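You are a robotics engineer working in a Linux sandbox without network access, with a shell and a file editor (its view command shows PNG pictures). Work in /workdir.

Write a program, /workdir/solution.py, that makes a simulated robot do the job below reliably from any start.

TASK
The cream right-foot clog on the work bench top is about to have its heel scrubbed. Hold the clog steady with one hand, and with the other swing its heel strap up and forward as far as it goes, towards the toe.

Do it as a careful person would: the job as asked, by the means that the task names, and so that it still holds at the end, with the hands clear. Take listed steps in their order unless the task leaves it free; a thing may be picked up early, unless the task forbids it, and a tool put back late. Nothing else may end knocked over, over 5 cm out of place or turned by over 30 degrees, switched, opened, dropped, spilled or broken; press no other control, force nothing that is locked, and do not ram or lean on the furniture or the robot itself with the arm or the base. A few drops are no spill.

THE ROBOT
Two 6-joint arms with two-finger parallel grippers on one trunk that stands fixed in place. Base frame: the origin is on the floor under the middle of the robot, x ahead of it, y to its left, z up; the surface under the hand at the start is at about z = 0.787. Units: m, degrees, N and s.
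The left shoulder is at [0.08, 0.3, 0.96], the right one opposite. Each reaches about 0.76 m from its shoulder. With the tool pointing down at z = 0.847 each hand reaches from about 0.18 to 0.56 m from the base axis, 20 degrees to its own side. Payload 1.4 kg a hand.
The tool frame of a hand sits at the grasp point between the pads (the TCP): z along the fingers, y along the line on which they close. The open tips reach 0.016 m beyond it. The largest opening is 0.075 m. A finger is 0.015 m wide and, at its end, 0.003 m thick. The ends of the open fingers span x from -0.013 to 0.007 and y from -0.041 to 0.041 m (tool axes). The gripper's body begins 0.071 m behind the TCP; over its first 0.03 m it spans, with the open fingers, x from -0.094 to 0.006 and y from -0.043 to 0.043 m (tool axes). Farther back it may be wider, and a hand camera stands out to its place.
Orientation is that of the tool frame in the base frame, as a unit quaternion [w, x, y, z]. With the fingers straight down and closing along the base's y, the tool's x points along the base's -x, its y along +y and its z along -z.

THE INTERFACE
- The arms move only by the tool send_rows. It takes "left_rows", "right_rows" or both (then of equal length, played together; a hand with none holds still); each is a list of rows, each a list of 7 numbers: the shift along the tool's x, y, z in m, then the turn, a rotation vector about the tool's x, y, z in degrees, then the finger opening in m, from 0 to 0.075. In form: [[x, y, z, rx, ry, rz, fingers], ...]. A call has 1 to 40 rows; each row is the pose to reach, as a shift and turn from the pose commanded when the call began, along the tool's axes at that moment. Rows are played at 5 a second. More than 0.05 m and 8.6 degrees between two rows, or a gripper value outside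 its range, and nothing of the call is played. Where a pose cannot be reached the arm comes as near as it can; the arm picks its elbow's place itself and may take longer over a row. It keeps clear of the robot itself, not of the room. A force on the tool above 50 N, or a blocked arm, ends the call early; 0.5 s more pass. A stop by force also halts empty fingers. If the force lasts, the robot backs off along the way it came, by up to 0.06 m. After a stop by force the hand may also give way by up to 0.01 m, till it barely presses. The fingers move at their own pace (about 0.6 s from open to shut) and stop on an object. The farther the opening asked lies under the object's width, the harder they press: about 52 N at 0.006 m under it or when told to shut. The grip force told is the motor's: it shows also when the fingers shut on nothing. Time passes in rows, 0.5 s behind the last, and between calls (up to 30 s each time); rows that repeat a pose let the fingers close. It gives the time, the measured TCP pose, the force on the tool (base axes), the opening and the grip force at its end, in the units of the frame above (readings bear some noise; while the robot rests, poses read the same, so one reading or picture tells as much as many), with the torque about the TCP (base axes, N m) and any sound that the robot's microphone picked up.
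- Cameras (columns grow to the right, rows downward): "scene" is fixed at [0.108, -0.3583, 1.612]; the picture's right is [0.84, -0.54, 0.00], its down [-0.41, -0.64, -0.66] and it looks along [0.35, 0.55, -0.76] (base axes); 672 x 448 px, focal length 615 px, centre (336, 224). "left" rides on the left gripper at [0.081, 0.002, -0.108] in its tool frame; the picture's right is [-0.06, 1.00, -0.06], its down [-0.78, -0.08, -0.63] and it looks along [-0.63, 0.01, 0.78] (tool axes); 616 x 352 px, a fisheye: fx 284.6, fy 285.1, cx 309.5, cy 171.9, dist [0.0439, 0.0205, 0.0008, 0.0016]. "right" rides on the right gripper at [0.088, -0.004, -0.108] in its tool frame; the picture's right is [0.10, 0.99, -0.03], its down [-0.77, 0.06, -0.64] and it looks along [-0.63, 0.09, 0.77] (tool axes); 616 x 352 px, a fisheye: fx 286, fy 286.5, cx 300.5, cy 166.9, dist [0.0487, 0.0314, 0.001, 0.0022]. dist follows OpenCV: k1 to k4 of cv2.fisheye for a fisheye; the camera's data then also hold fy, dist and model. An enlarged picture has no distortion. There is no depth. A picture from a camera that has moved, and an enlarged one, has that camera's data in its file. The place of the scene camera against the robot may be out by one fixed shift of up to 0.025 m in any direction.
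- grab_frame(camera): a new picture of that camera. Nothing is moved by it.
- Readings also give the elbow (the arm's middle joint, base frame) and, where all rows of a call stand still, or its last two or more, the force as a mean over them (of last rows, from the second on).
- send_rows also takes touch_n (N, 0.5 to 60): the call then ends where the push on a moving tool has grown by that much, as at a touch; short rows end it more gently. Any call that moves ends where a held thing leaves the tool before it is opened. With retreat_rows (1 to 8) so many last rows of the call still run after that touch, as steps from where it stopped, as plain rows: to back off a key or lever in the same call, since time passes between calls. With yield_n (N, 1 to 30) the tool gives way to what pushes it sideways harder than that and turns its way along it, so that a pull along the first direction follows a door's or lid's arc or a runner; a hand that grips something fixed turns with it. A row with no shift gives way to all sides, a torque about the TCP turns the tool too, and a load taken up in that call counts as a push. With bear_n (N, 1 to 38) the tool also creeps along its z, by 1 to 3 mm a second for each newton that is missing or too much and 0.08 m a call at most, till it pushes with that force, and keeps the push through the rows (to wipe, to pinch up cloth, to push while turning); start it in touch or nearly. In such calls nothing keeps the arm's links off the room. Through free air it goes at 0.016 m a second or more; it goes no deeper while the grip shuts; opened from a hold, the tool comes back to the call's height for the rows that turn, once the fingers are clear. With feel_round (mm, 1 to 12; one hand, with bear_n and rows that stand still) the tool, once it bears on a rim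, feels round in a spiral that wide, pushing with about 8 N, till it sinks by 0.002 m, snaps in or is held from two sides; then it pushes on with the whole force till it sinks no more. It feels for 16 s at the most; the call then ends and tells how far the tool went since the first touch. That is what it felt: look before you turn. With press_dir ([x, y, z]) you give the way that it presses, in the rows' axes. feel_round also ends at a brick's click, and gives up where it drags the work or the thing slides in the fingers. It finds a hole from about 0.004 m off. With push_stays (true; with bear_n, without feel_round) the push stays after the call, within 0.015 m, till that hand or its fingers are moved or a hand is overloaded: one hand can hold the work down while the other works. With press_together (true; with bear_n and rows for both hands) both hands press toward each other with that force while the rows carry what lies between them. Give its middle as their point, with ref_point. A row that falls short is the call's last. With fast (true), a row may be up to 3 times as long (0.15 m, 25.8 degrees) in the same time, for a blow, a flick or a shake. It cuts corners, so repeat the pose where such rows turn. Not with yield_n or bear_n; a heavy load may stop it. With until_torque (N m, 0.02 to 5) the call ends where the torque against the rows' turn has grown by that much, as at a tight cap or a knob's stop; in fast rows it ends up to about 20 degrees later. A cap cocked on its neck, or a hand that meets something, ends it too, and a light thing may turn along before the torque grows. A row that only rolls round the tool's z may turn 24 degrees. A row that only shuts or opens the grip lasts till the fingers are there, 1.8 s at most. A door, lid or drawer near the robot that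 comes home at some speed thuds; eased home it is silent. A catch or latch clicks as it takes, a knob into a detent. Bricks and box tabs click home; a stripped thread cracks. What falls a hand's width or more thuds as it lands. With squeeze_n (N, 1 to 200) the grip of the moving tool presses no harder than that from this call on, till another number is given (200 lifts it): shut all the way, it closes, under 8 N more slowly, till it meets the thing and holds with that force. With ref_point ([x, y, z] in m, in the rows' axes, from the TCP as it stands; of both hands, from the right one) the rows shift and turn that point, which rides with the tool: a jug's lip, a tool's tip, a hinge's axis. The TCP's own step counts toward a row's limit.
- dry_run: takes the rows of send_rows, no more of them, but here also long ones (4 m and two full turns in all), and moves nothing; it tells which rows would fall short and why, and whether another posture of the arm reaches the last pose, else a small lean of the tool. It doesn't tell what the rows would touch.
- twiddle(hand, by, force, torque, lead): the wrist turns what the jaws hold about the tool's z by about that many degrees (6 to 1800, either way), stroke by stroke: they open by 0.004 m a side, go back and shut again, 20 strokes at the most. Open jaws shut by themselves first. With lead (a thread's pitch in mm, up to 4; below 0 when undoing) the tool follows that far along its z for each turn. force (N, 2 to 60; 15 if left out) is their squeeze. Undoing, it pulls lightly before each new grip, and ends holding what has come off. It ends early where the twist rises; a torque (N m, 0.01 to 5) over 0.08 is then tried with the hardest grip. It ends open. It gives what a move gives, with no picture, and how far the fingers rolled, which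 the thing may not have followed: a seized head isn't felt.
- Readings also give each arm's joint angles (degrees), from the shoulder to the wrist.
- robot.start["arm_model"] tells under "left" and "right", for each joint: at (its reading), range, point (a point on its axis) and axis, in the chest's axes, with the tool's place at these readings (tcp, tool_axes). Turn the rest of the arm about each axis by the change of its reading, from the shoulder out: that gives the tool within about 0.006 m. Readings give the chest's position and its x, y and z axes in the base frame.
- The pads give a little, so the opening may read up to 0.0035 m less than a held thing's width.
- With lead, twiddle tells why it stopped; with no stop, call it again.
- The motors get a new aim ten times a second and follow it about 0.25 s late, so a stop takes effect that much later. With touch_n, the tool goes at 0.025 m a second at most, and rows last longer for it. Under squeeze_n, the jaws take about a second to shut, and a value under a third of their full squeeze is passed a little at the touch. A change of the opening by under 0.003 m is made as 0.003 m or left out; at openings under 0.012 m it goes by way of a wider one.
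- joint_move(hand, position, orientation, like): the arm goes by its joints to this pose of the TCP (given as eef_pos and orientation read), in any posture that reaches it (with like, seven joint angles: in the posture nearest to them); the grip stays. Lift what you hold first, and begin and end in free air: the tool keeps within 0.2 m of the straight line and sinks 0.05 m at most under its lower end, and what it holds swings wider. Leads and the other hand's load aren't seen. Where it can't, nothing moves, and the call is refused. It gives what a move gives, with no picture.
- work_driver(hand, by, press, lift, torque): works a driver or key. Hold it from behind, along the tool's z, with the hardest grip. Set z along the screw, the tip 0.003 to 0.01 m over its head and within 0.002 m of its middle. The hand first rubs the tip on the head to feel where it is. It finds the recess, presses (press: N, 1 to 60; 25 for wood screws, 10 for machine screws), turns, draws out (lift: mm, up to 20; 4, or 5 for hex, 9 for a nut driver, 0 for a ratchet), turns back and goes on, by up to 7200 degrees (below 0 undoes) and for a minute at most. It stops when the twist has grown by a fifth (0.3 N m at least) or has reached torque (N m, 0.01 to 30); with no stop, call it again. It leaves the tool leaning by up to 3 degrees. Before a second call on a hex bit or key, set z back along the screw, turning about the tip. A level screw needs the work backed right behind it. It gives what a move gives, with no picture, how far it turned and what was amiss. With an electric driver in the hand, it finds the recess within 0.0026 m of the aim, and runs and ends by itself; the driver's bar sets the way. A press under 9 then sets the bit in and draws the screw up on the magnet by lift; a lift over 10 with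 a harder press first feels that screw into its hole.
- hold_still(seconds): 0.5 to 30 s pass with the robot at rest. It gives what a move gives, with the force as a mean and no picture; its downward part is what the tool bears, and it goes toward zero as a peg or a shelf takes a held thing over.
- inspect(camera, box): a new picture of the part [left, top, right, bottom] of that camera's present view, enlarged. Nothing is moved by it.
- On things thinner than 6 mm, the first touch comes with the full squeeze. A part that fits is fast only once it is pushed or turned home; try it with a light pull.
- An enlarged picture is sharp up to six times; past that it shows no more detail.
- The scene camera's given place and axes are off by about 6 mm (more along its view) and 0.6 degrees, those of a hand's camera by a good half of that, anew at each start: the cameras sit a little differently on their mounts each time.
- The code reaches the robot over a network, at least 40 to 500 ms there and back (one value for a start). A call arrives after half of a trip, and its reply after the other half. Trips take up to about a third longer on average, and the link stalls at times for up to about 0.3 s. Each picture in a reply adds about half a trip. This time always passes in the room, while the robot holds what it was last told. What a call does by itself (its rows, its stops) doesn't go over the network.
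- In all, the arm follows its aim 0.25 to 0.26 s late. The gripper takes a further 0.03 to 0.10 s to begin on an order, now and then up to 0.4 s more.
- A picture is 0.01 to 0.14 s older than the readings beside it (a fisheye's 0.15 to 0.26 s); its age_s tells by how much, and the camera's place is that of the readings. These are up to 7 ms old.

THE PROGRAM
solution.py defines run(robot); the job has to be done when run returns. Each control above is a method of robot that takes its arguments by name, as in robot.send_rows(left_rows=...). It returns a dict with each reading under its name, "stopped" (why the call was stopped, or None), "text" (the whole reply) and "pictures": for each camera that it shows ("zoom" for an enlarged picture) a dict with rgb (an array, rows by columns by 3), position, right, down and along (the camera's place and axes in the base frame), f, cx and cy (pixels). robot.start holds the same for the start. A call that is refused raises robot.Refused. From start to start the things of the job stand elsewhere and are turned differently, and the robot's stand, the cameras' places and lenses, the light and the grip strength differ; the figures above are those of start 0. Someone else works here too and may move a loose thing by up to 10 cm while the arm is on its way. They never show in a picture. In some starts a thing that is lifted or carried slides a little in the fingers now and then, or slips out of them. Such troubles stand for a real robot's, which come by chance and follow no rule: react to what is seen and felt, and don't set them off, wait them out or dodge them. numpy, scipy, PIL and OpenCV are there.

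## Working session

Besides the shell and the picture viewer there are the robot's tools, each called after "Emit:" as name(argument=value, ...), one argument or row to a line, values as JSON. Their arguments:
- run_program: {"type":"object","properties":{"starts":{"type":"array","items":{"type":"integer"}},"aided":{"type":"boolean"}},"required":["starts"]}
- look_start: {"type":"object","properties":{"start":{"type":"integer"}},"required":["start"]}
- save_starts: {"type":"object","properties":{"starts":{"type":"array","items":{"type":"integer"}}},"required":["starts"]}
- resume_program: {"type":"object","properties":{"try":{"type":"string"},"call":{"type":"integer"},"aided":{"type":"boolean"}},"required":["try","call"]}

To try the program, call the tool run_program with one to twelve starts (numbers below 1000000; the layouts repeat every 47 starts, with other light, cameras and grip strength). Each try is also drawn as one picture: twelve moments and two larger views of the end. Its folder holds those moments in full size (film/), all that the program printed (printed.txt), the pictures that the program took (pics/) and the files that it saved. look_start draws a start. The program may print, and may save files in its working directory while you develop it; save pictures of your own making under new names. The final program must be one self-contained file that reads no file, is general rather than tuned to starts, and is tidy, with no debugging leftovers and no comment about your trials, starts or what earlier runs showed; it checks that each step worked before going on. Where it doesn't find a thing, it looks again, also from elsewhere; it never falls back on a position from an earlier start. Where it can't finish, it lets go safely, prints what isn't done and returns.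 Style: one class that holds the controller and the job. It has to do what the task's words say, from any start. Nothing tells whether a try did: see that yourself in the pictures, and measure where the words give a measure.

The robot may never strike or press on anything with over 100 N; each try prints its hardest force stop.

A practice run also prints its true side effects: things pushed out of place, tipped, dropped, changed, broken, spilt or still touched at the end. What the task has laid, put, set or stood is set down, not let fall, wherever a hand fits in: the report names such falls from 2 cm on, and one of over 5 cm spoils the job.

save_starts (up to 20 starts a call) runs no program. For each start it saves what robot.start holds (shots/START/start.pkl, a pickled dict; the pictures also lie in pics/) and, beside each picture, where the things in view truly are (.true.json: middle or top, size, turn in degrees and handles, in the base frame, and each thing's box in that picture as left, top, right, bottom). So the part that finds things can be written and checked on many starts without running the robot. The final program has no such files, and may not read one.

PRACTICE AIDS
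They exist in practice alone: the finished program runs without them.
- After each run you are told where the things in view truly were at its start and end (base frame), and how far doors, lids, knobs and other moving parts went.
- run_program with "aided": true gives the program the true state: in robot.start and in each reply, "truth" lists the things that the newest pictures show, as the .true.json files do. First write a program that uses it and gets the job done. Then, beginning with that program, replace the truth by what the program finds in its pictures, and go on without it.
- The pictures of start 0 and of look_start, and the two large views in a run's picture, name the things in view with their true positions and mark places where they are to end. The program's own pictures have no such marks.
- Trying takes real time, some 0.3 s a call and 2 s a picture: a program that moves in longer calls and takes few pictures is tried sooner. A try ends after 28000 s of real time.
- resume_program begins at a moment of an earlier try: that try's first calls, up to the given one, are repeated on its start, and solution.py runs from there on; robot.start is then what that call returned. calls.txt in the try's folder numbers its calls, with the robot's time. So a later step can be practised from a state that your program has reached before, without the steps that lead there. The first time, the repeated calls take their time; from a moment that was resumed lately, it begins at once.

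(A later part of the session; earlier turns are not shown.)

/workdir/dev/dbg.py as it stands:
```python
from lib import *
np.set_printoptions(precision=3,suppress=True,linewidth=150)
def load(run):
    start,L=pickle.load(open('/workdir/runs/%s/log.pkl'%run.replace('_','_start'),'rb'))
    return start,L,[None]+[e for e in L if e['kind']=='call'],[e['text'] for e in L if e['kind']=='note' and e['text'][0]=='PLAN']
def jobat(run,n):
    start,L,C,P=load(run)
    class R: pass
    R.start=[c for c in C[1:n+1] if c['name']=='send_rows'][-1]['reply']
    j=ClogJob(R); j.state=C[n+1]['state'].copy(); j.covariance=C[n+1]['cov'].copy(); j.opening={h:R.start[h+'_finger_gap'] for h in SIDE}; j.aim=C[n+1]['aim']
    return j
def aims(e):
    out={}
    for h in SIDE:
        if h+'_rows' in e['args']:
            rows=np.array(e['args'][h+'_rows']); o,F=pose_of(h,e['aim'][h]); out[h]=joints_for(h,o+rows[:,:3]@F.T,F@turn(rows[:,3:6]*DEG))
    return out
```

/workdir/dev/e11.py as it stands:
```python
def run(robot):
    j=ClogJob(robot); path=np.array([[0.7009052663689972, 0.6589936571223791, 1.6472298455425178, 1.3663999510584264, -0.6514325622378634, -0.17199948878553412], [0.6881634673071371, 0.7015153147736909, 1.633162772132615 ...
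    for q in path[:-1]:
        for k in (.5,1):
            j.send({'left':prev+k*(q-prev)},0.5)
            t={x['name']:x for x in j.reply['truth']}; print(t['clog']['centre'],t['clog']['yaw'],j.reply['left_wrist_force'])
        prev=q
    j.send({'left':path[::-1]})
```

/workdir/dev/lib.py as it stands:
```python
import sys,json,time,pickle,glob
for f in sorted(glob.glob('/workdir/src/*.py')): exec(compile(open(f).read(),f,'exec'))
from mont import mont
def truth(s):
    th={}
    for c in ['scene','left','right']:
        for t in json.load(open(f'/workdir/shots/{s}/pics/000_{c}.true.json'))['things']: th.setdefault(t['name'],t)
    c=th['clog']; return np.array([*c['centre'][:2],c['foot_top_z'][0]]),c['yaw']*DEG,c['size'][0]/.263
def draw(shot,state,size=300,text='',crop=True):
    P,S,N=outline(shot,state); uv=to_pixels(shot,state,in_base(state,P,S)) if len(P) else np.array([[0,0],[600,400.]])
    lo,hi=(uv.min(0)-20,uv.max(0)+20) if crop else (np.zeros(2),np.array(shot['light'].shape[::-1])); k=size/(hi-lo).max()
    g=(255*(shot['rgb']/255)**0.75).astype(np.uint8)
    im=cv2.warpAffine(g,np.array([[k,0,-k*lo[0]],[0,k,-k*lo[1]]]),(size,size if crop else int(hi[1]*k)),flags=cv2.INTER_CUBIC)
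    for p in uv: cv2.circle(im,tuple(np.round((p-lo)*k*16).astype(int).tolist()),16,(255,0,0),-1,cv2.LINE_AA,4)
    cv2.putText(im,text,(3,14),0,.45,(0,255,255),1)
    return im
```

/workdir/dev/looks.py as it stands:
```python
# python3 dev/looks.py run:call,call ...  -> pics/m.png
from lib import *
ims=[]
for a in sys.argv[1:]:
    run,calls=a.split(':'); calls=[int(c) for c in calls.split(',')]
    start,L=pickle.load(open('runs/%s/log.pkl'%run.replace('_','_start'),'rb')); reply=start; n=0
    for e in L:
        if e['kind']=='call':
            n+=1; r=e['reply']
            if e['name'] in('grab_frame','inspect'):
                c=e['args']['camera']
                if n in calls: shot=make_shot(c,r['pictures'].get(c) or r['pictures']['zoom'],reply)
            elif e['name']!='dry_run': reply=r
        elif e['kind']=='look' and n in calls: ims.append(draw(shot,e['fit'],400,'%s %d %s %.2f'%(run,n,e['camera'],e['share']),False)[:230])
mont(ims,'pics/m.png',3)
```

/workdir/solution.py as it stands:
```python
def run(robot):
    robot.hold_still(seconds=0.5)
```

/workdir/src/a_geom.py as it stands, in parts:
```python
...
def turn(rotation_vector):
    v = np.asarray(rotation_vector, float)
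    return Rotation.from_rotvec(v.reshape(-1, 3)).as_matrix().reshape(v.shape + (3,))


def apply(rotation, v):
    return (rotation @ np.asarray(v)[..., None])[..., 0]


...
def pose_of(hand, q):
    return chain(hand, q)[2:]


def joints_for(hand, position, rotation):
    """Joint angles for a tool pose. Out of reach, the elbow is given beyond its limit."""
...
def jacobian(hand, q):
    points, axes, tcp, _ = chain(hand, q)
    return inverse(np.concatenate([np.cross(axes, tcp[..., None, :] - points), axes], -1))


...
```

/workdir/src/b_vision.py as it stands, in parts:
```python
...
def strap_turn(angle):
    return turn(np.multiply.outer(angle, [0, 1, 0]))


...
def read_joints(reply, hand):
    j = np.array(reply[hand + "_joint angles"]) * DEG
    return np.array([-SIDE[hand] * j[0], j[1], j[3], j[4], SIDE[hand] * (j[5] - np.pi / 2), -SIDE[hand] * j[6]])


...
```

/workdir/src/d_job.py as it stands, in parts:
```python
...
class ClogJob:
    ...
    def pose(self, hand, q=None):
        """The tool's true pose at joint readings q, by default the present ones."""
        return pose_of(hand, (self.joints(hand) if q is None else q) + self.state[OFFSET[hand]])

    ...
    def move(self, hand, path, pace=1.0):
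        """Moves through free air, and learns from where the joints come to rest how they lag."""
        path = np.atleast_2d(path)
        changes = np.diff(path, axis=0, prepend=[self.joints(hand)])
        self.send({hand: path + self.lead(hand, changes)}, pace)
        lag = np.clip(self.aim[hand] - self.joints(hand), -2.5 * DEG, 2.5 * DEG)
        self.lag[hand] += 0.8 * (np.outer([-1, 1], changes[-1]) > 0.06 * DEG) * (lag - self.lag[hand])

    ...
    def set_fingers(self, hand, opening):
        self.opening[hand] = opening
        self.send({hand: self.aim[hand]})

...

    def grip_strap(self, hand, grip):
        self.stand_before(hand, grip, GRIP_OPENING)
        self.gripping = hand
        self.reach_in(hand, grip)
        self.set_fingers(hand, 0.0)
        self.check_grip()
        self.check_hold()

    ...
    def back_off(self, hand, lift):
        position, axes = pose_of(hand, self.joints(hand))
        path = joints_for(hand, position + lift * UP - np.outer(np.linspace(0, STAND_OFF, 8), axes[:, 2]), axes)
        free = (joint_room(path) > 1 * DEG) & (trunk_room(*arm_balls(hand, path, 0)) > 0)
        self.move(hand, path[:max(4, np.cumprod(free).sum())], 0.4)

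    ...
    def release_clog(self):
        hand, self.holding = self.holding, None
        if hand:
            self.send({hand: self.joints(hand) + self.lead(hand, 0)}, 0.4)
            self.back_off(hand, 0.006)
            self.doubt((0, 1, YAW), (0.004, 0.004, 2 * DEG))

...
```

```bash
cd /workdir/dev && cat > mk12.py <<'E'
from dbg import *
s,L,C,P=load('020_15'); e=C[37]
code='''
def run(robot):
    j=ClogJob(robot); j.aim={k:np.array(v) for k,v in %r.items()}; j.opening={'left':0.0,'right':0.0}; j.state=np.array(%r)
    j.holding='right'; j.release_clog()
    p,R=j.pose('left'); c=j.state[PLACE]; k=np.linspace(0,1,5)[1:,None]; T=turn(k*%s*DEG*UP)
    j.move('left',joints_for('left',c+apply(T,p-c)+k*np.array([0,%s,0]),T@R)-j.state[OFFSET['left']],.25)
    j.set_fingers('left',.042); j.back_off('left',0)
'''%({k:v.tolist() for k,v in e['aim'].items()},e['state'].tolist(),sys.argv[1],sys.argv[2])
open('/workdir/dev/e12.py','w').write(code)
E
python3 mk12.py 10 0; cd ..; cat src/*.py dev/e12.py > solution.py
```

```text
(no output)
```

Emit:
resume_program(
  try="020_start15",
  call=36,
  aided=true,
)

```text
start 15: the program ran to its end; ended at 76 s after 5 calls; force stops 0; side effects: clog was pushed out of place; picture: runs/023_start15/film.png
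truly, at the start (base frame, m): clog middle [0.432, 0.257, 0.773], turned -15.0 degrees; right heel strap middle [0.36, 0.275, 0.799], turned to 22.0 degrees (shut 8.0, open 135.0); polish drawer middle [0.528, -0.17, 0.618], slid to 0.0 (shut 0.0, open 0.321)
truly, at the end (base frame, m): clog middle [0.424, 0.167, 0.773], turned -36.0 degrees; right heel strap middle [0.363, 0.21, 0.797], turned to 20.1 degrees (shut 8.0, open 135.0)
truly, parts that move: right heel strap turns from 8 (shut) to 135 (open) degrees: 22 at the start, 20.1 to 22 on the way, 20.1 at the end; polish drawer slides from 0 (shut) to 321 (open) mm: 0 at the start, 0 to 0 on the way, 0 at the end
```

```bash
cd /workdir/dev && python3 mk12.py 18 0; cd ..; cat src/*.py dev/e12.py > solution.py
```

```text
(no output)
```

Emit:
resume_program(
  try="020_start15",
  call=36,
  aided=true,
)

```text
start 15: the program crashed; ended at 77 s after 5 calls; force stops 0; side effects: none; picture: runs/024_start15/film.png
truly, at the start (base frame, m): clog middle [0.432, 0.257, 0.773], turned -15.0 degrees; right heel strap middle [0.36, 0.275, 0.799], turned to 22.0 degrees (shut 8.0, open 135.0); polish drawer middle [0.528, -0.17, 0.618], slid to 0.0 (shut 0.0, open 0.321)
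truly, at the end (base frame, m): clog middle [0.429, 0.168, 0.773], turned -28.0 degrees; right heel strap middle [0.361, 0.202, 0.797], turned to 19.6 degrees (shut 8.0, open 135.0); brush drawer middle [0.537, 0.351, 0.618], slid to 0.0 (shut 0.0, open 0.321); polish drawer middle [0.528, -0.17, 0.618], slid to 0.0 (shut 0.0, open 0.321)
truly, parts that move: right heel strap turns from 8 (shut) to 135 (open) degrees: 22 at the start, 19.6 to 22 on the way, 19.6 at the end; polish drawer slides from 0 (shut) to 321 (open) mm: 0 at the start, 0 to 0 on the way, 0 at the end; brush drawer slides from 0 (shut) to 321 (open) mm: 0 at the start, 0 to 0 on the way, 0 at the end
Traceback (most recent call last):
  File "solution.py", line 989, in run
    j.set_fingers('left',.042); j.back_off('left',0)
                                ~~~~~~~~~~^^^^^^^^^^
  File "solution.py", line 924, in back_off
    self.move(hand, path[:max(4, np.cumprod(free).sum())], 0.4)
    ~~~~~~~~~^^^^^^^^^^^^^^^^^^^^^^^^^^^^^^^^^^^^^^^^^^^^^^^^^^
  File "solution.py", line 735, in move
    self.send({hand: path + self.lead(hand, changes)}, pace)
    ~~~~~~~~~^^^^^^^^^^^^^^^^^^^^^^^^^^^^^^^^^^^^^^^^^^^^^^^
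  File "solution.py", line 724, in send
    raise Setback(self.reply["stopped"] or trouble[0])
<run_path>.Setback: out of reach, approached as far as the arm can: row 6 (row 6: the arm would meet the robot's body; short by 0.014 m and 2.0 degrees)
```

```bash
cd /workdir/dev && python3 mk12.py 3 0.04; cd ..; cat src/*.py dev/e12.py > solution.py
```

```text
(no output)
```

Emit:
resume_program(
  try="020_start15",
  call=36,
  aided=true,
)

```text
start 15: the program ran to its end; ended at 76 s after 5 calls; force stops 0; side effects: clog was pushed out of place; picture: runs/025_start15/film.png
truly, at the start (base frame, m): clog middle [0.432, 0.257, 0.773], turned -15.0 degrees; right heel strap middle [0.36, 0.275, 0.799], turned to 22.0 degrees (shut 8.0, open 135.0); polish drawer middle [0.528, -0.17, 0.618], slid to 0.0 (shut 0.0, open 0.321)
truly, at the end (base frame, m): clog middle [0.427, 0.207, 0.773], turned -44.0 degrees; right heel strap middle [0.372, 0.257, 0.798], turned to 20.6 degrees (shut 8.0, open 135.0); brush drawer middle [0.537, 0.351, 0.618], slid to 0.0 (shut 0.0, open 0.321); polish drawer middle [0.528, -0.17, 0.618], slid to 0.0 (shut 0.0, open 0.321)
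truly, parts that move: right heel strap turns from 8 (shut) to 135 (open) degrees: 22 at the start, 20.5 to 22 on the way, 20.6 at the end; polish drawer slides from 0 (shut) to 321 (open) mm: 0 at the start, 0 to 0 on the way, 0 at the end; brush drawer slides from 0 (shut) to 321 (open) mm: 0 at the start, 0 to 0 on the way, 0 at the end
```

```bash
cd /workdir/dev && sed -i "s/j.back_off('left',0)/j.guarded(j.back_off,'left',0)/" mk12.py && python3 mk12.py 13.5 0; cd ..; cat src/*.py dev/e12.py > solution.py
```

```text
(no output)
```

Emit:
resume_program(
  try="020_start15",
  call=36,
  aided=true,
)

```text
start 15: the program ran to its end; ended at 76 s after 5 calls; force stops 0; side effects: none; picture: runs/026_start15/film.png
truly, at the start (base frame, m): clog middle [0.432, 0.257, 0.773], turned -15.0 degrees; right heel strap middle [0.36, 0.275, 0.799], turned to 22.0 degrees (shut 8.0, open 135.0); polish drawer middle [0.528, -0.17, 0.618], slid to 0.0 (shut 0.0, open 0.321)
truly, at the end (base frame, m): clog middle [0.427, 0.169, 0.773], turned -32.0 degrees; right heel strap middle [0.362, 0.208, 0.797], turned to 19.8 degrees (shut 8.0, open 135.0); brush drawer middle [0.537, 0.351, 0.618], slid to 0.0 (shut 0.0, open 0.321); polish drawer middle [0.528, -0.17, 0.618], slid to 0.0 (shut 0.0, open 0.321)
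truly, parts that move: right heel strap turns from 8 (shut) to 135 (open) degrees: 22 at the start, 19.8 to 22 on the way, 19.8 at the end; polish drawer slides from 0 (shut) to 321 (open) mm: 0 at the start, 0 to 0 on the way, 0 at the end; brush drawer slides from 0 (shut) to 321 (open) mm: 0 at the start, 0 to 0 on the way, 0 at the end
```

```bash
cd /workdir; cat > dev/sw.py <<'E'
from dbg import *
run=sys.argv[1]; a,b=int(sys.argv[2]),int(sys.argv[3])
s,L,C,P=load(run); n=0; T={}
for e in L:
    if e['kind']=='call':
        n+=1; r=e['reply']; T.update({x['name']:x for x in r.get('truth',[])})
        if a<=n<=b and e['name']=='send_rows':
            c,st=T['clog'],T['right heel strap']; H=turn(c['yaw']*DEG*UP); out='\n%d %s s%.0f t%d (%d %d %d)'%(n,e['stack'][-1],st['now'],c['tilt'],c['centre'][0]*1e3,c['centre'][1]*1e3,c['yaw'])
            for h in aims(e):
                F=-np.array(r[h+'_wrist_force']); M=-np.array(r[h+'_moment']); tcp=pose_of(h,read_joints(r,h)+e['state'][OFFSET[h]])[0]
                out+=' %s F%s M%s g%.0f'%(h[0],(F@H).round().astype(int),((M+np.cross(tcp-st['pivot'],F))@H).round(1),r[h+'_finger_gap']*1e3)
            print(' '.join(out.split(' ')).replace('  ',' '),end='')
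    elif e['kind']=='note' and a<=n<=b and e['text'][0]!='PLAN': print(' |',e['text'].replace('want ','')[:50],end='')
    elif e['kind']=='look' and a<=n<=b: print(' |look %.2f s%.0f'%(e['share'],e['state'][STRAP]/DEG),end='')
print()
E
cd dev; python3 sw.py 020_3 30 38; python3 sw.py 020_3 68 75; python3 sw.py 020_3 100 105;  python3 sw.py 020_7 24 34
```

```text
 |look 0.80 s21
31 move s22 t0 (456 -203 100) r F[ 0 -2 -2] M[ 0.1 -0.1 0.1] g42 |look 0.79 s21 | miss 1
33 set_fingers s22 t0 (456 -203 101) r F[ 0 -1 -3] M[ 0.2 -0.1 0. ] g20
34 swing s22 t0 (456 -203 101) l F[-11  0 -23] M[-0.2 1.4 -0. ] g0 r F[ 8 1 -3] M[-0.1 0.3 -0.1] g20 | 21 now 21 torque 0.5 holder 14
35 swing s22 t0 (455 -204 99) l F[ -5  6 -21] M[-0.3 1.2 0.5] g0 r F[7 2 0] M[-0.2 0.9 -0.1] g20 | 29 now 21 torque 1.0 holder 14
36 swing s22 t2 (454 -203 98) l F[ -7  4 -21] M[-0.3 1.2 0.3] g0 r F[10 1 0] M[-0.7 1.5 0.1] g20 | 36 now 25 torque 1.6 holder 14
37 swing s22 t3 (452 -204 98) l F[ -7  2 -22] M[-0.2 1.4 0.1] g0 r F[ 9 -1 -1] M[-1.1 1.3 0.3] g20 | 44 now 24 torque 2.5 holder 15 | SETBACK the strap doesn't follow
38 release_strap s22 t3 (453 -204 99) l F[ 0 -1 -10] M[ 0.1 0.7 -0. ] g0 r F[ 1 1 -1] M[-0.3 0.1 0.1] g19

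68 move s22 t0 (543 -235 65) r F[ 1 -1 -4] M[-0.1 -0.3 0. ] g42 |look 0.79 s21
70 move s22 t0 (543 -235 65) r F[ 2 -1 -3] M[-0.1 -0.1 -0. ] g42 |look 0.78 s21 | miss 1
72 set_fingers s22 t0 (543 -235 65) r F[ 1 -1 -2] M[-0. -0.2 0. ] g19
73 swing s22 t0 (543 -235 65) l F[ -8  7 -10] M[-0.4 -0.  0.2] g0 r F[ 8 0 -1] M[-0.2 0.3 -0.2] g19 | 21 now 22 torque 1.2 holder 14
74 swing s23 t5 (536 -220 71) l F[-4 0 -9] M[-0.4 -0.2 0.1] g0 r F[ 5 -1 0] M[-0. -0.1 -0.1] g19 | 29 now 24 torque 2.5 holder 69 | SETBACK the clog isn't held steady
75 release_strap s23 t5 (535 -220 71) l F[ 0 -7 -9] M[-0.2 -0.  0. ] g0 r F[ 0 -2 0] M[ 0.1 -0.1 0.2] g19

100 move s23 t0 (540 -214 66) r F[ 2 0 -4] M[-0.2 -0.2 -0.1] g42 |look 0.92 s23
102 move s23 t0 (540 -214 66) r F[ 1 -2 -3] M[-0.1 -0.2 0. ] g42 |look 0.87 s23 | miss 1
104 set_fingers s23 t0 (540 -214 66) r F[ 1 0 -2] M[-0.2 0.1 -0.2] g19
105 swing s23 t3 (541 -210 67) l F[-1 1 0] M[ 0.1 -0.  0. ] g0 r F[0 1 0] M[ 0.  0.1 -0.2] g19 | SETBACK stopped in row 6 (left hand): the force on

24 move s22 t0 (617 131 21) l F[ 1 -1 -2] M[-0. -0.1 0. ] g42 |look 0.67 s23 | miss 1
26 set_fingers s22 t0 (617 131 21) l F[ 1 -1 -3] M[-0.3 -0.2 0. ] g20
27 swing s22 t0 (617 131 21) l F[1 0 4] M[ 0.  0.5 -0.1] g20 r F[ 2  3 -16] M[-0.1 -1.6 -0.4] g0 | 23 now 25 torque 0.5 holder 6
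28 swing s22 t0 (618 132 21) l F[ 2 0 10] M[-0.  1.8 0.1] g20 r F[ 2  1 -15] M[-0.2 -1.5 -0.2] g0 | 30 now 26 torque 1.0 holder 6
29 swing s29 t0 (618 132 21) l F[ 5 1 10] M[-0.1 2.2 -0.1] g20 r F[ 0 -1 -16] M[-0.2 -1.5 0.2] g0 | 37 now 34 torque 1.3 holder 9
30 swing s36 t0 (619 133 21) l F[ 6 0 10] M[-0.1 2.  0.1] g20 r F[ 0  1 -16] M[-0.2 -1.5 -0.2] g0 | 44 now 42 torque 1.6 holder 8
31 swing s44 t0 (619 133 22) l F[6 0 8] M[-0.1 1.9 0.1] g20 r F[ -3  1 -14] M[-0.2 -1.3 -0.1] g0 | 51 now 50 torque 1.8 holder 8
32 swing s51 t0 (619 132 22) l F[7 1 6] M[-0.  1.9 -0. ] g20 r F[ -2  0 -15] M[-0.2 -1.3 0. ] g0 | 58 now 58 torque 1.9 holder 8
33 swing s58 t0 (619 133 22) l F[10 -1 3] M[-0.1 1.9 0.1] g21 r F[ -5  0 -15] M[-0.3 -1.3 -0.1] g0 | 66 now 66 torque 1.9 holder 9
34 release_strap s58 t0 (619 133 22) l F[ 4 -1 -1] M[-0.1 0.4 -0. ] g20 r F[-1 0 -4] M[-0.1 -0.4 -0. ] g0
```

```bash
cd /workdir/dev; python3 - <<'E'
from dbg import *
s,L,C,P=load('020_3')
for n in (33,34,35,36,37,73,74,105):
    e=C[n]; r=e['reply']
    for h,a in aims(e).items():
        if (n<50)!=(h=='right'): continue
        q=read_joints(r,h); tau=-jacobian(h,q).T@np.r_[r[h+'_wrist_force'],r[h+'_moment']]
        print(n,h[0],'q',(q/DEG).round(),'aim',(a[-1]/DEG).round(),'model',((a[-1]-q)*STIFFNESS).round(1),'read',tau.round(1))
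E
```

```text
33 r q [-25.  68. 110. -35.  73.  20.] aim [-25.  69. 110. -34.  71.  19.] model [ 0.   0.8 -0.   0.1 -0.3 -0.1] read [-0.2  0.8  0.   0.  -0.7 -0.1]
34 r q [-24.  68. 111. -35.  73.  20.] aim [-22.  69. 112. -32.  72.  18.] model [ 3.4  1.4  1.9  0.6 -0.1 -0.4] read [ 3.2  2.2  2.1  0.6  0.4 -0.1]
35 r q [-23.  62. 115. -30.  64.  13.] aim [-20.  62. 117. -29.  65.  10.] model [ 3.8  0.3  1.8  0.2  0.2 -0.5] read [ 2.6  0.8  1.5  0.3  0.5 -0.5]
36 r q [-21.  56. 120. -29.  56.  10.] aim [-18.  56. 122. -30.  57.   5.] model [ 4.4 -0.6  1.7 -0.1  0.2 -1. ] read [ 4.2  0.2  1.1 -0.2  0.8 -0.9]
37 r q [-18.  50. 126. -30.  44.   6.] aim [-15.  50. 126. -32.  49.  -1.] model [ 3.8 -0.9  0.5 -0.3  0.8 -1.2] read [ 4.  -0.1  0.3 -0.7  1.  -1.1]
73 l q [-46.  84.  55. -30. -29.  54.] aim [-51.  90.  58. -17. -37.  51.] model [-6.9  7.4  4.5  2.4 -1.4 -0.5] read [-7.2  7.5  5.1  2.6 -1.8 -0.7]
74 l q [-49.  86.  55. -27. -34.  53.] aim [-51.  90.  58. -17. -38.  51.] model [-3.6  5.9  4.   1.8 -0.7 -0.4] read [-2.7  5.5  3.1  1.6 -0.4 -0.3]
105 l q [-43.  84.  55. -26. -36.  10.] aim [-47.  88.  60. -15. -39.   8.] model [-4.7  6.8  6.1  1.9 -0.4 -0.3] read [-0.7  0.7  0.6  0.4 -0.2 -0.2]
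```

```bash
cd /workdir/dev; cat > closing.py <<'E'
from dbg import *
out=[]
for d in sys.argv[1:]:
    run=d.split('/')[-1].replace('start',''); s,L,C,P=load(run); T={}; prev=s; row=[]
    for e in C[1:]:
        r=e['reply']; T0=dict(T); T.update({x['name']:x for x in r.get('truth',[])})
        if e['name']!='send_rows': continue
        if e['stack'][-2:]==['grip_strap','set_fingers']:
            h=list(aims(e))[0]; st=e['state']; n=turn(st[YAW]*UP)@strap_turn(st[STRAP])[:,2]
            (p0,R),(p1,_)=(pose_of(h,read_joints(x,h)) for x in (prev,r)); ds=T['right heel strap']['now']-T0['right heel strap']['now']
            off=1e3*(p1-p0)@n-ds*DEG*75
            row.append('%s%+.1f%s'%(h[0],off,'+' if R[:,1]@n>0 else '-'))
        prev=r
    out.append(run[4:]+':'+','.join(row))
print(' '.join(out))
E
python3 closing.py ../runs/019_* ../runs/020_*; python3 sw.py 020_11 22 29; python3 sw.py 020_9 63 68; cd ..; python3 dev/looks.py 020_3:3,5 020_7:37,41 020_11:25 020_9:67
```

```text
0:r+0.1-,r+0.4- 2:r-0.3+ 4:r+1.7+,r-2.4- 5:r-2.0- 1:r+2.9-,r-1.3- 10:l+0.9-,l-1.1- 11:l-0.8-,l+0.2-,l+1.7+ 12:r+1.7+ 13:r+7.9+,r-1.9+ 14:r+0.7+,r-1.5+ 15:l+2.4-,r+4.0- 17:l-4.1-,l-1.6- 3:r+5.1+,r+3.2+,r+1.3+,r+2.3+,r+2.1+,r+2.6+ 7:l+1.1+,l-4.3+ 8:r+0.5+,l+3.6+ 9:r+1.9+,r-0.1-

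22 move s22 t0 (540 55 -173) l F[-4 2 -3] M[ 0. -0.3 -0.3] g42 |look 0.82 s22
24 move s22 t0 (540 55 -173) l F[-2 2 -2] M[-0.1 -0.3 -0.2] g42 |look 0.84 s22
26 move s22 t0 (540 55 -173) l F[-3 2 -2] M[ 0.1 -0.1 -0.2] g42
27 move s22 t0 (540 55 -173) l F[-6 2 -5] M[ 0. -0.4 -0.3] g42
28 move s22 t0 (540 55 -173) l F[-3 1 -4] M[ 0.1 -0.2 -0.2] g42 | miss 30 | SETBACK the left hand doesn't get to its place
29 release_strap s22 t0 (541 55 -173) l F[-1 1 -2] M[ 0. -0.1 -0.1] g42 r F[ -3  0 -10] M[ 0.  0.5 -0. ] g0

63 swing s135 t0 (498 -6 1) l F[ -1  0 -14] M[ 0.1 -1.2 0. ] g0 r F[ 7 6 -8] M[0.2 2.1 0.1] g22 | 143 now 136 torque 1.0 holder 2
64 release_strap s135 t0 (498 -6 1) l F[ 0 1 -5] M[ 0.1 -0.5 -0.1] g0 r F[4 1 0] M[-0.2 0.3 0.2] g22
65 set_fingers s135 t0 (498 -6 1) r F[3 0 0] M[-0.  0.2 0.1] g42
66 move s135 t0 (499 -15 -4) r F[-2 -1 -2] M[ 0.2 0.1 -0.1] g42 |look 0.85 s133
68 release_clog s135 t0 (499 -15 -4) l F[ 1 -2 0] M[-0. -0.1 0.2] g0
```

View /workdir/pics/m.png

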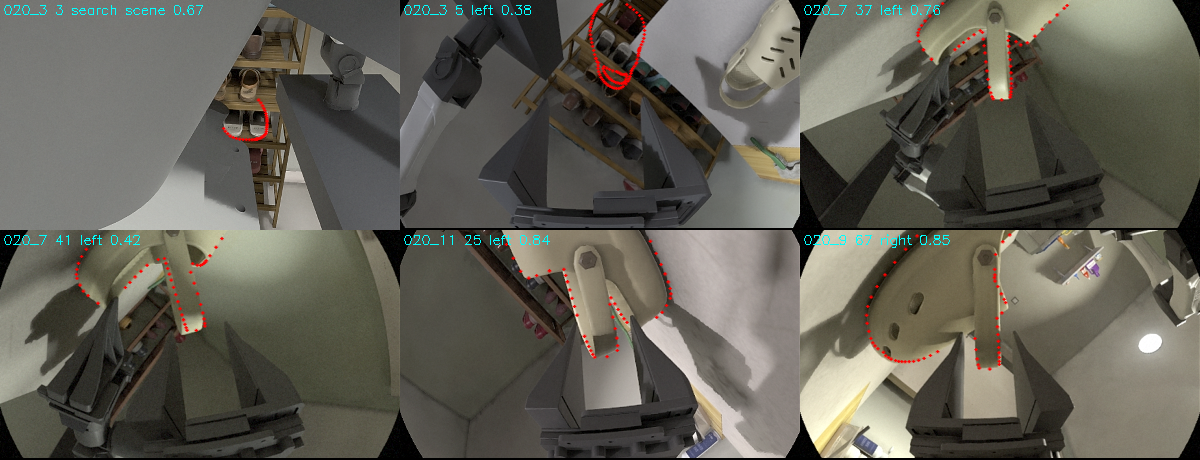

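```bash
cd /workdir && ls . src dev && wc -l src/*.py && cat src/a_geom.py
```

```text
.:
dev
pics
runs
shots
solution.py
src
src_v1
start0
tab.py

dev:
base.py
blocked.py
cal.py
closing.py
dbg.py
e1.py
e10.py
e11.py
e12.py
e2.py
e3.py
e4.py
e5.py
e6.py
e7.py
e8.py
e9.py
fit.pkl
fit0.py
fit1.py
kfit.py
kin.py
knock.py
lag.py
lib.py
looks.py
mk12.py
mont.py
nudge.py
plan0.py
plan1.py
plans.pkl
shape.py
show.py
sum.py
sw.py
t_plan.py
t_search.py
t_track.py
views.pkl
wrap.py

src:
a_geom.py
b_vision.py
c_plan.py
d_job.py
  211 src/a_geom.py
  229 src/b_vision.py
  224 src/c_plan.py
  318 src/d_job.py
  982 total
"""Holds a clog down by its heel with one hand and swings its heel strap forward with the other.

Lengths are in metres and angles in radians unless a name or a comment says otherwise.
"""
import itertools
import re

import cv2
import numpy as np
from scipy import ndimage
from scipy.interpolate import CubicSpline
from scipy.spatial.transform import Rotation

DEG = np.pi / 180
UP = np.array([0.0, 0.0, 1.0])

# The arms.
SIDE = {"left": 1, "right": -1}
OTHER = {"left": "right", "right": "left"}
UPPER_ARM, FOREARM, ELBOW_BEND, WRIST, HAND, CRANK = 0.264, 0.2522, 13.76 * DEG, 0.0739, 0.1665, 0.044
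JOINT_LOW = np.array([-148, -88, 14, -88, -88, -118]) * DEG
JOINT_HIGH = np.array([148, 118, 175, 88, 88, 118]) * DEG
STIFFNESS = np.array([80, 80, 80, 10, 10, 10.0])  # N m per radian
WIDE_OPEN = 0.075

# The clog, at its nominal size. Its frame lies under its middle, with x toward the toe.
# The sections are in mm, at x = -HALF_LENGTH * cos(STATIONS); the upper starts at the fifth.
HALF_LENGTH = 131.5
STATIONS = np.linspace(0, np.pi, 11)
SOLE = CubicSpline(STATIONS, [
    [0, 19.4, 32.9, 39.4, 40.0, 44.1, 51.6, 48.0, 35.0, 16.1, 0],  # half width
    [0.9, 0.2, 0.2, 0.2, -1.0, -2.2, -0.5, 1.9, 3.4, 2.8, 0.1],  # middle line
    [6.5, 5.1, 2.3, 2.8, 2.0, 2.5, 1.5, 0.6, 9.0, 15.9, 18.7],  # underside
    [50.0, 50.5, 47.1, 45.9, 46.0, 40.1, 36.1, 33.9, 33.5, 33.3, 33.8]], axis=1)  # rim
UPPER = CubicSpline(STATIONS[4:], [
    [101.8, 97.2, 86.6, 76.8, 66.4, 50.0, 34.0],  # ridge
    [2.88, 3.54, 3.41, 2.97, 2.04, 2.04, 2.15]], axis=1)  # exponent of the section's superellipse
COLLAR = CubicSpline([0, 0.25, 0.5, 0.75, 1], [-49.9, -28.7, -18.1, -12.5, -9.9])
STRAP_RADIUS = CubicSpline(np.array([-90, -62, -40, -24, -11, 0, 11, 24, 40, 62, 90]) * DEG,
                           np.array([46.7, 51.1, 70.5, 92.1, 102.8, 105.2, 100.6, 87.7, 64.5, 46.5, 41.8]) / 1000)
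STRAP_HALF_WIDTH = CubicSpline([0, 0.05, 0.105], [0.0077, 0.0078, 0.0097])
HINGE = np.array([-0.0253, 0.0, 0.0547])
MIDDLE = np.array([0.0, 0.0, 0.05])
STRAP_BACK, STRAP_FORWARD = 22 * DEG, 135 * DEG


def unit(v):
    return v / np.linalg.norm(v, axis=-1, keepdims=True)


def vectors(*parts):
    return np.stack(np.broadcast_arrays(*parts), -1).astype(float)


def turn(rotation_vector):
    v = np.asarray(rotation_vector, float)
    return Rotation.from_rotvec(v.reshape(-1, 3)).as_matrix().reshape(v.shape + (3,))


def apply(rotation, v):
    return (rotation @ np.asarray(v)[..., None])[..., 0]


def inverse(rotation):
    return np.swapaxes(rotation, -1, -2)


def shortfall(value, least, enough):
    """A cost that is 0 from `enough` on, 1 at `least` and rises steeply beyond."""
    lack = np.maximum((enough - value) / (enough - least), 0)
    return lack ** 2 + 10 * np.maximum(lack - 1, 0)


def chain(hand, q):
    """Points on the six joint axes, those axes, the TCP and the tool's rotation."""
    q1, q2, q3, q4, q5, q6 = np.moveaxis(q, -1, 0)[..., None]
    out = np.cos(q1) * [1, 0, 0] + np.sin(q1) * [0, 1, 0]
    across = np.cross(UP, out)

    def ray(angle):
        return out * np.sin(angle) + UP * np.cos(angle)

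    pitch = q2 + q3 + q4
    base = np.broadcast_to([0.06, 0.3 * SIDE[hand], 0.96], out.shape)
    shoulder = base + 0.02 * out
    elbow = shoulder + UPPER_ARM * ray(q2)
    wrist = elbow + FOREARM * ray(q2 + q3 - ELBOW_BEND)
    knuckle = wrist + WRIST * ray(pitch)
    under = ray(pitch + np.pi / 2)
    z = ray(pitch) * np.cos(q5) + across * np.sin(q5)
    x = under * np.cos(q6) + np.cross(z, under) * np.sin(q6)
    return (np.stack([base, shoulder, elbow, wrist, knuckle, knuckle], -2),
            np.stack([np.broadcast_to(UP, out.shape), across, across, across, -under, z], -2),
            knuckle + CRANK * x + HAND * z, np.stack([x, np.cross(z, x), z], -1))


def pose_of(hand, q):
    return chain(hand, q)[2:]


def joints_for(hand, position, rotation):
    """Joint angles for a tool pose. Out of reach, the elbow is given beyond its limit."""
    x, z = rotation[..., 0], rotation[..., 2]
    w = position - CRANK * x - HAND * z - [0.06, 0.3 * SIDE[hand], 0.96]
    q1 = np.arctan2(w[..., 1], w[..., 0])
    c, s = np.cos(q1), np.sin(q1)
    q5 = np.arcsin(np.clip(z[..., 1] * c - z[..., 0] * s, -1, 1))
    pitch = np.arctan2(-z[..., 0] * c - z[..., 1] * s, -z[..., 2]) + np.pi
    out = np.hypot(w[..., 0], w[..., 1]) - 0.02 - WRIST * np.sin(pitch)
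    up = w[..., 2] - WRIST * np.cos(pitch)
    cosine = (out ** 2 + up ** 2 - UPPER_ARM ** 2 - FOREARM ** 2) / (2 * UPPER_ARM * FOREARM)
    bend = np.arccos(np.clip(cosine, -1, 1)) - np.maximum(cosine - 1, 0)
    q2 = np.arctan2(out, up) - np.arctan2(FOREARM * np.sin(bend), UPPER_ARM + FOREARM * np.cos(bend))
    under = vectors(np.cos(pitch) * c, np.cos(pitch) * s, -np.sin(pitch))
    q6 = np.arctan2((np.cross(under, x) * z).sum(-1), (under * x).sum(-1))
    return vectors(q1, q2, bend + ELBOW_BEND, pitch - q2 - bend - ELBOW_BEND, q5, q6)


def jacobian(hand, q):
    points, axes, tcp, _ = chain(hand, q)
    return inverse(np.concatenate([np.cross(axes, tcp[..., None, :] - points), axes], -1))


def lean(hand, q, force, torque=(0, 0, 0)):
    """The joint aim at which the soft arm, held at q, exerts this force and torque at its TCP."""
    wrench = np.concatenate(np.broadcast_arrays(force, torque), -1)
    return q + apply(inverse(jacobian(hand, q)), wrench) / STIFFNESS


def joint_room(q):
    return np.minimum(q - JOINT_LOW, JOINT_HIGH - q).min(-1)


def hand_balls(opening):
    """Balls (x, y, z, radius) that fill the hand, in its tool frame; those of the fingers come first."""
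    balls = []
    for z, count in ((0.014, 2), (0.008, 3), (0.001, 3), (-0.007, 3), (-0.016, 3), (-0.027, 4), (-0.04, 4),
                     (-0.054, 4)):
        radius = 0.0015 + (0.016 - z) * 0.13
        balls += [(x, side * (opening / 2 + radius), z, radius) for side in (-1, 1)
                  for x in np.linspace(min(z - 0.014, -0.006) + radius, 0.006 - radius, count)]
    balls += [(x, y, -0.083, 0.021) for x in (-0.078, -0.044, -0.01) for y in (-0.027, 0.027)]
    balls += [(-CRANK, 0, z, 0.033) for z in (-0.105, -0.135, -0.166)]
    return np.array(balls + [(0.02, 0, -0.11, 0.015), (0.05, 0, -0.11, 0.015), (0.088, 0, -0.113, 0.022)])


FINGER_BALLS = int((hand_balls(0)[:, 2] > -0.06).sum())


def arm_balls(hand, q, opening):
    """Centres and radii of balls that fill a hand and its arm."""
    points, axes, tcp, rotation = chain(hand, q)
    local = hand_balls(opening)
    _, shoulder, elbow, wrist, knuckle, _ = np.moveaxis(points, -2, 0)
    motor = knuckle + 0.07 * axes[..., 4, :]
    arm = [motor, (motor + wrist) / 2, *np.linspace(wrist, elbow, 6), *np.linspace(elbow, shoulder, 5)[1:]]
    centres = np.concatenate([tcp[..., None, :] + local[:, :3] @ inverse(rotation), np.stack(arm, -2)], -2)
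    return centres, np.r_[local[:, 3], [0.04] * len(arm)]


def gap_between(first, second):
    """The least distance between the balls of two arms."""
    some = np.r_[0:FINGER_BALLS:3, FINGER_BALLS:len(first[1]) - 4]
    (a, radii_a), (b, radii_b) = ((np.float32(c[..., some, :]), np.float32(r[some])) for c, r in (first, second))
    squared = (a ** 2).sum(-1)[..., None] + (b ** 2).sum(-1)[..., None, :] - 2 * a @ inverse(b)
    return (np.sqrt(np.maximum(squared, 0)) - radii_a[:, None] - radii_b).min((-1, -2))


def sole_grid(count):
    t = np.linspace(0, np.pi, count)
    width, middle, low, rim = SOLE(t)
    x = -HALF_LENGTH * np.cos(t)
    ring = [(0.97, 0.9, low), (1, 1, 0.7 * low + 0.3 * rim), (1, 1, 0.4 * low + 0.6 * rim), (0.975, 0.92, rim),
            (0.94, 0.8, rim), (0.93, 0.75, 0.4 * low + 0.6 * rim)]
    ring += [(along, -across, z) for along, across, z in ring[::-1]]
    return np.stack([vectors(along * x, middle + across * width, z) for along, across, z in ring], 1) / 1000


def upper_grid(count):
    around = np.linspace(0, np.pi, count)
    t = np.linspace(np.arccos(-COLLAR(np.sin(around)) / HALF_LENGTH), np.pi, count)
    width, middle, _, rim = SOLE(t)
    ridge, power = UPPER(t)
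    r = (np.abs(np.cos(around)) ** power + np.sin(around) ** power) ** (-1 / power)
    return vectors(-HALF_LENGTH * np.cos(t), middle + width * r * np.cos(around),
                   rim + (ridge - rim) * r * np.sin(around)) / 1000


def strap_line(bearing):
    """The strap's middle line in its own frame: origin on the hinge, apex toward -x."""
    return vectors(-np.cos(bearing), np.sin(bearing), 0) * STRAP_RADIUS(bearing)[..., None]


def strap_grid(count):
    line = strap_line(np.interp(np.linspace(0, 10, count), np.arange(11), STRAP_RADIUS.x))
    outward = 0.0018 * unit(np.cross(UP, np.gradient(line, axis=0)))
    half = STRAP_HALF_WIDTH(-line[:, :1]) * UP
    return np.stack([line + outward - half, line + outward + half, line - outward + half, line - outward - half], 1)


def distance_field(*grids, cell=0.002, border=0.08):
    """A function that gives the distance of points from the surfaces spanned by the grids."""
    surface = np.concatenate([ndimage.zoom(g, (4, 120 / g.shape[1], 1), order=1).reshape(-1, 3) for g in grids])
    low = surface.min(0) - border
    index = np.round((surface - low) / cell).astype(int)
    free = np.ones(index.max(0) + int(border / cell), bool)
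    free[tuple(index.T)] = False
    field = ndimage.distance_transform_edt(free) * cell
    return lambda p: ndimage.map_coordinates(field, np.moveaxis((p - low) / cell, -1, 0), order=1, mode="nearest")
```

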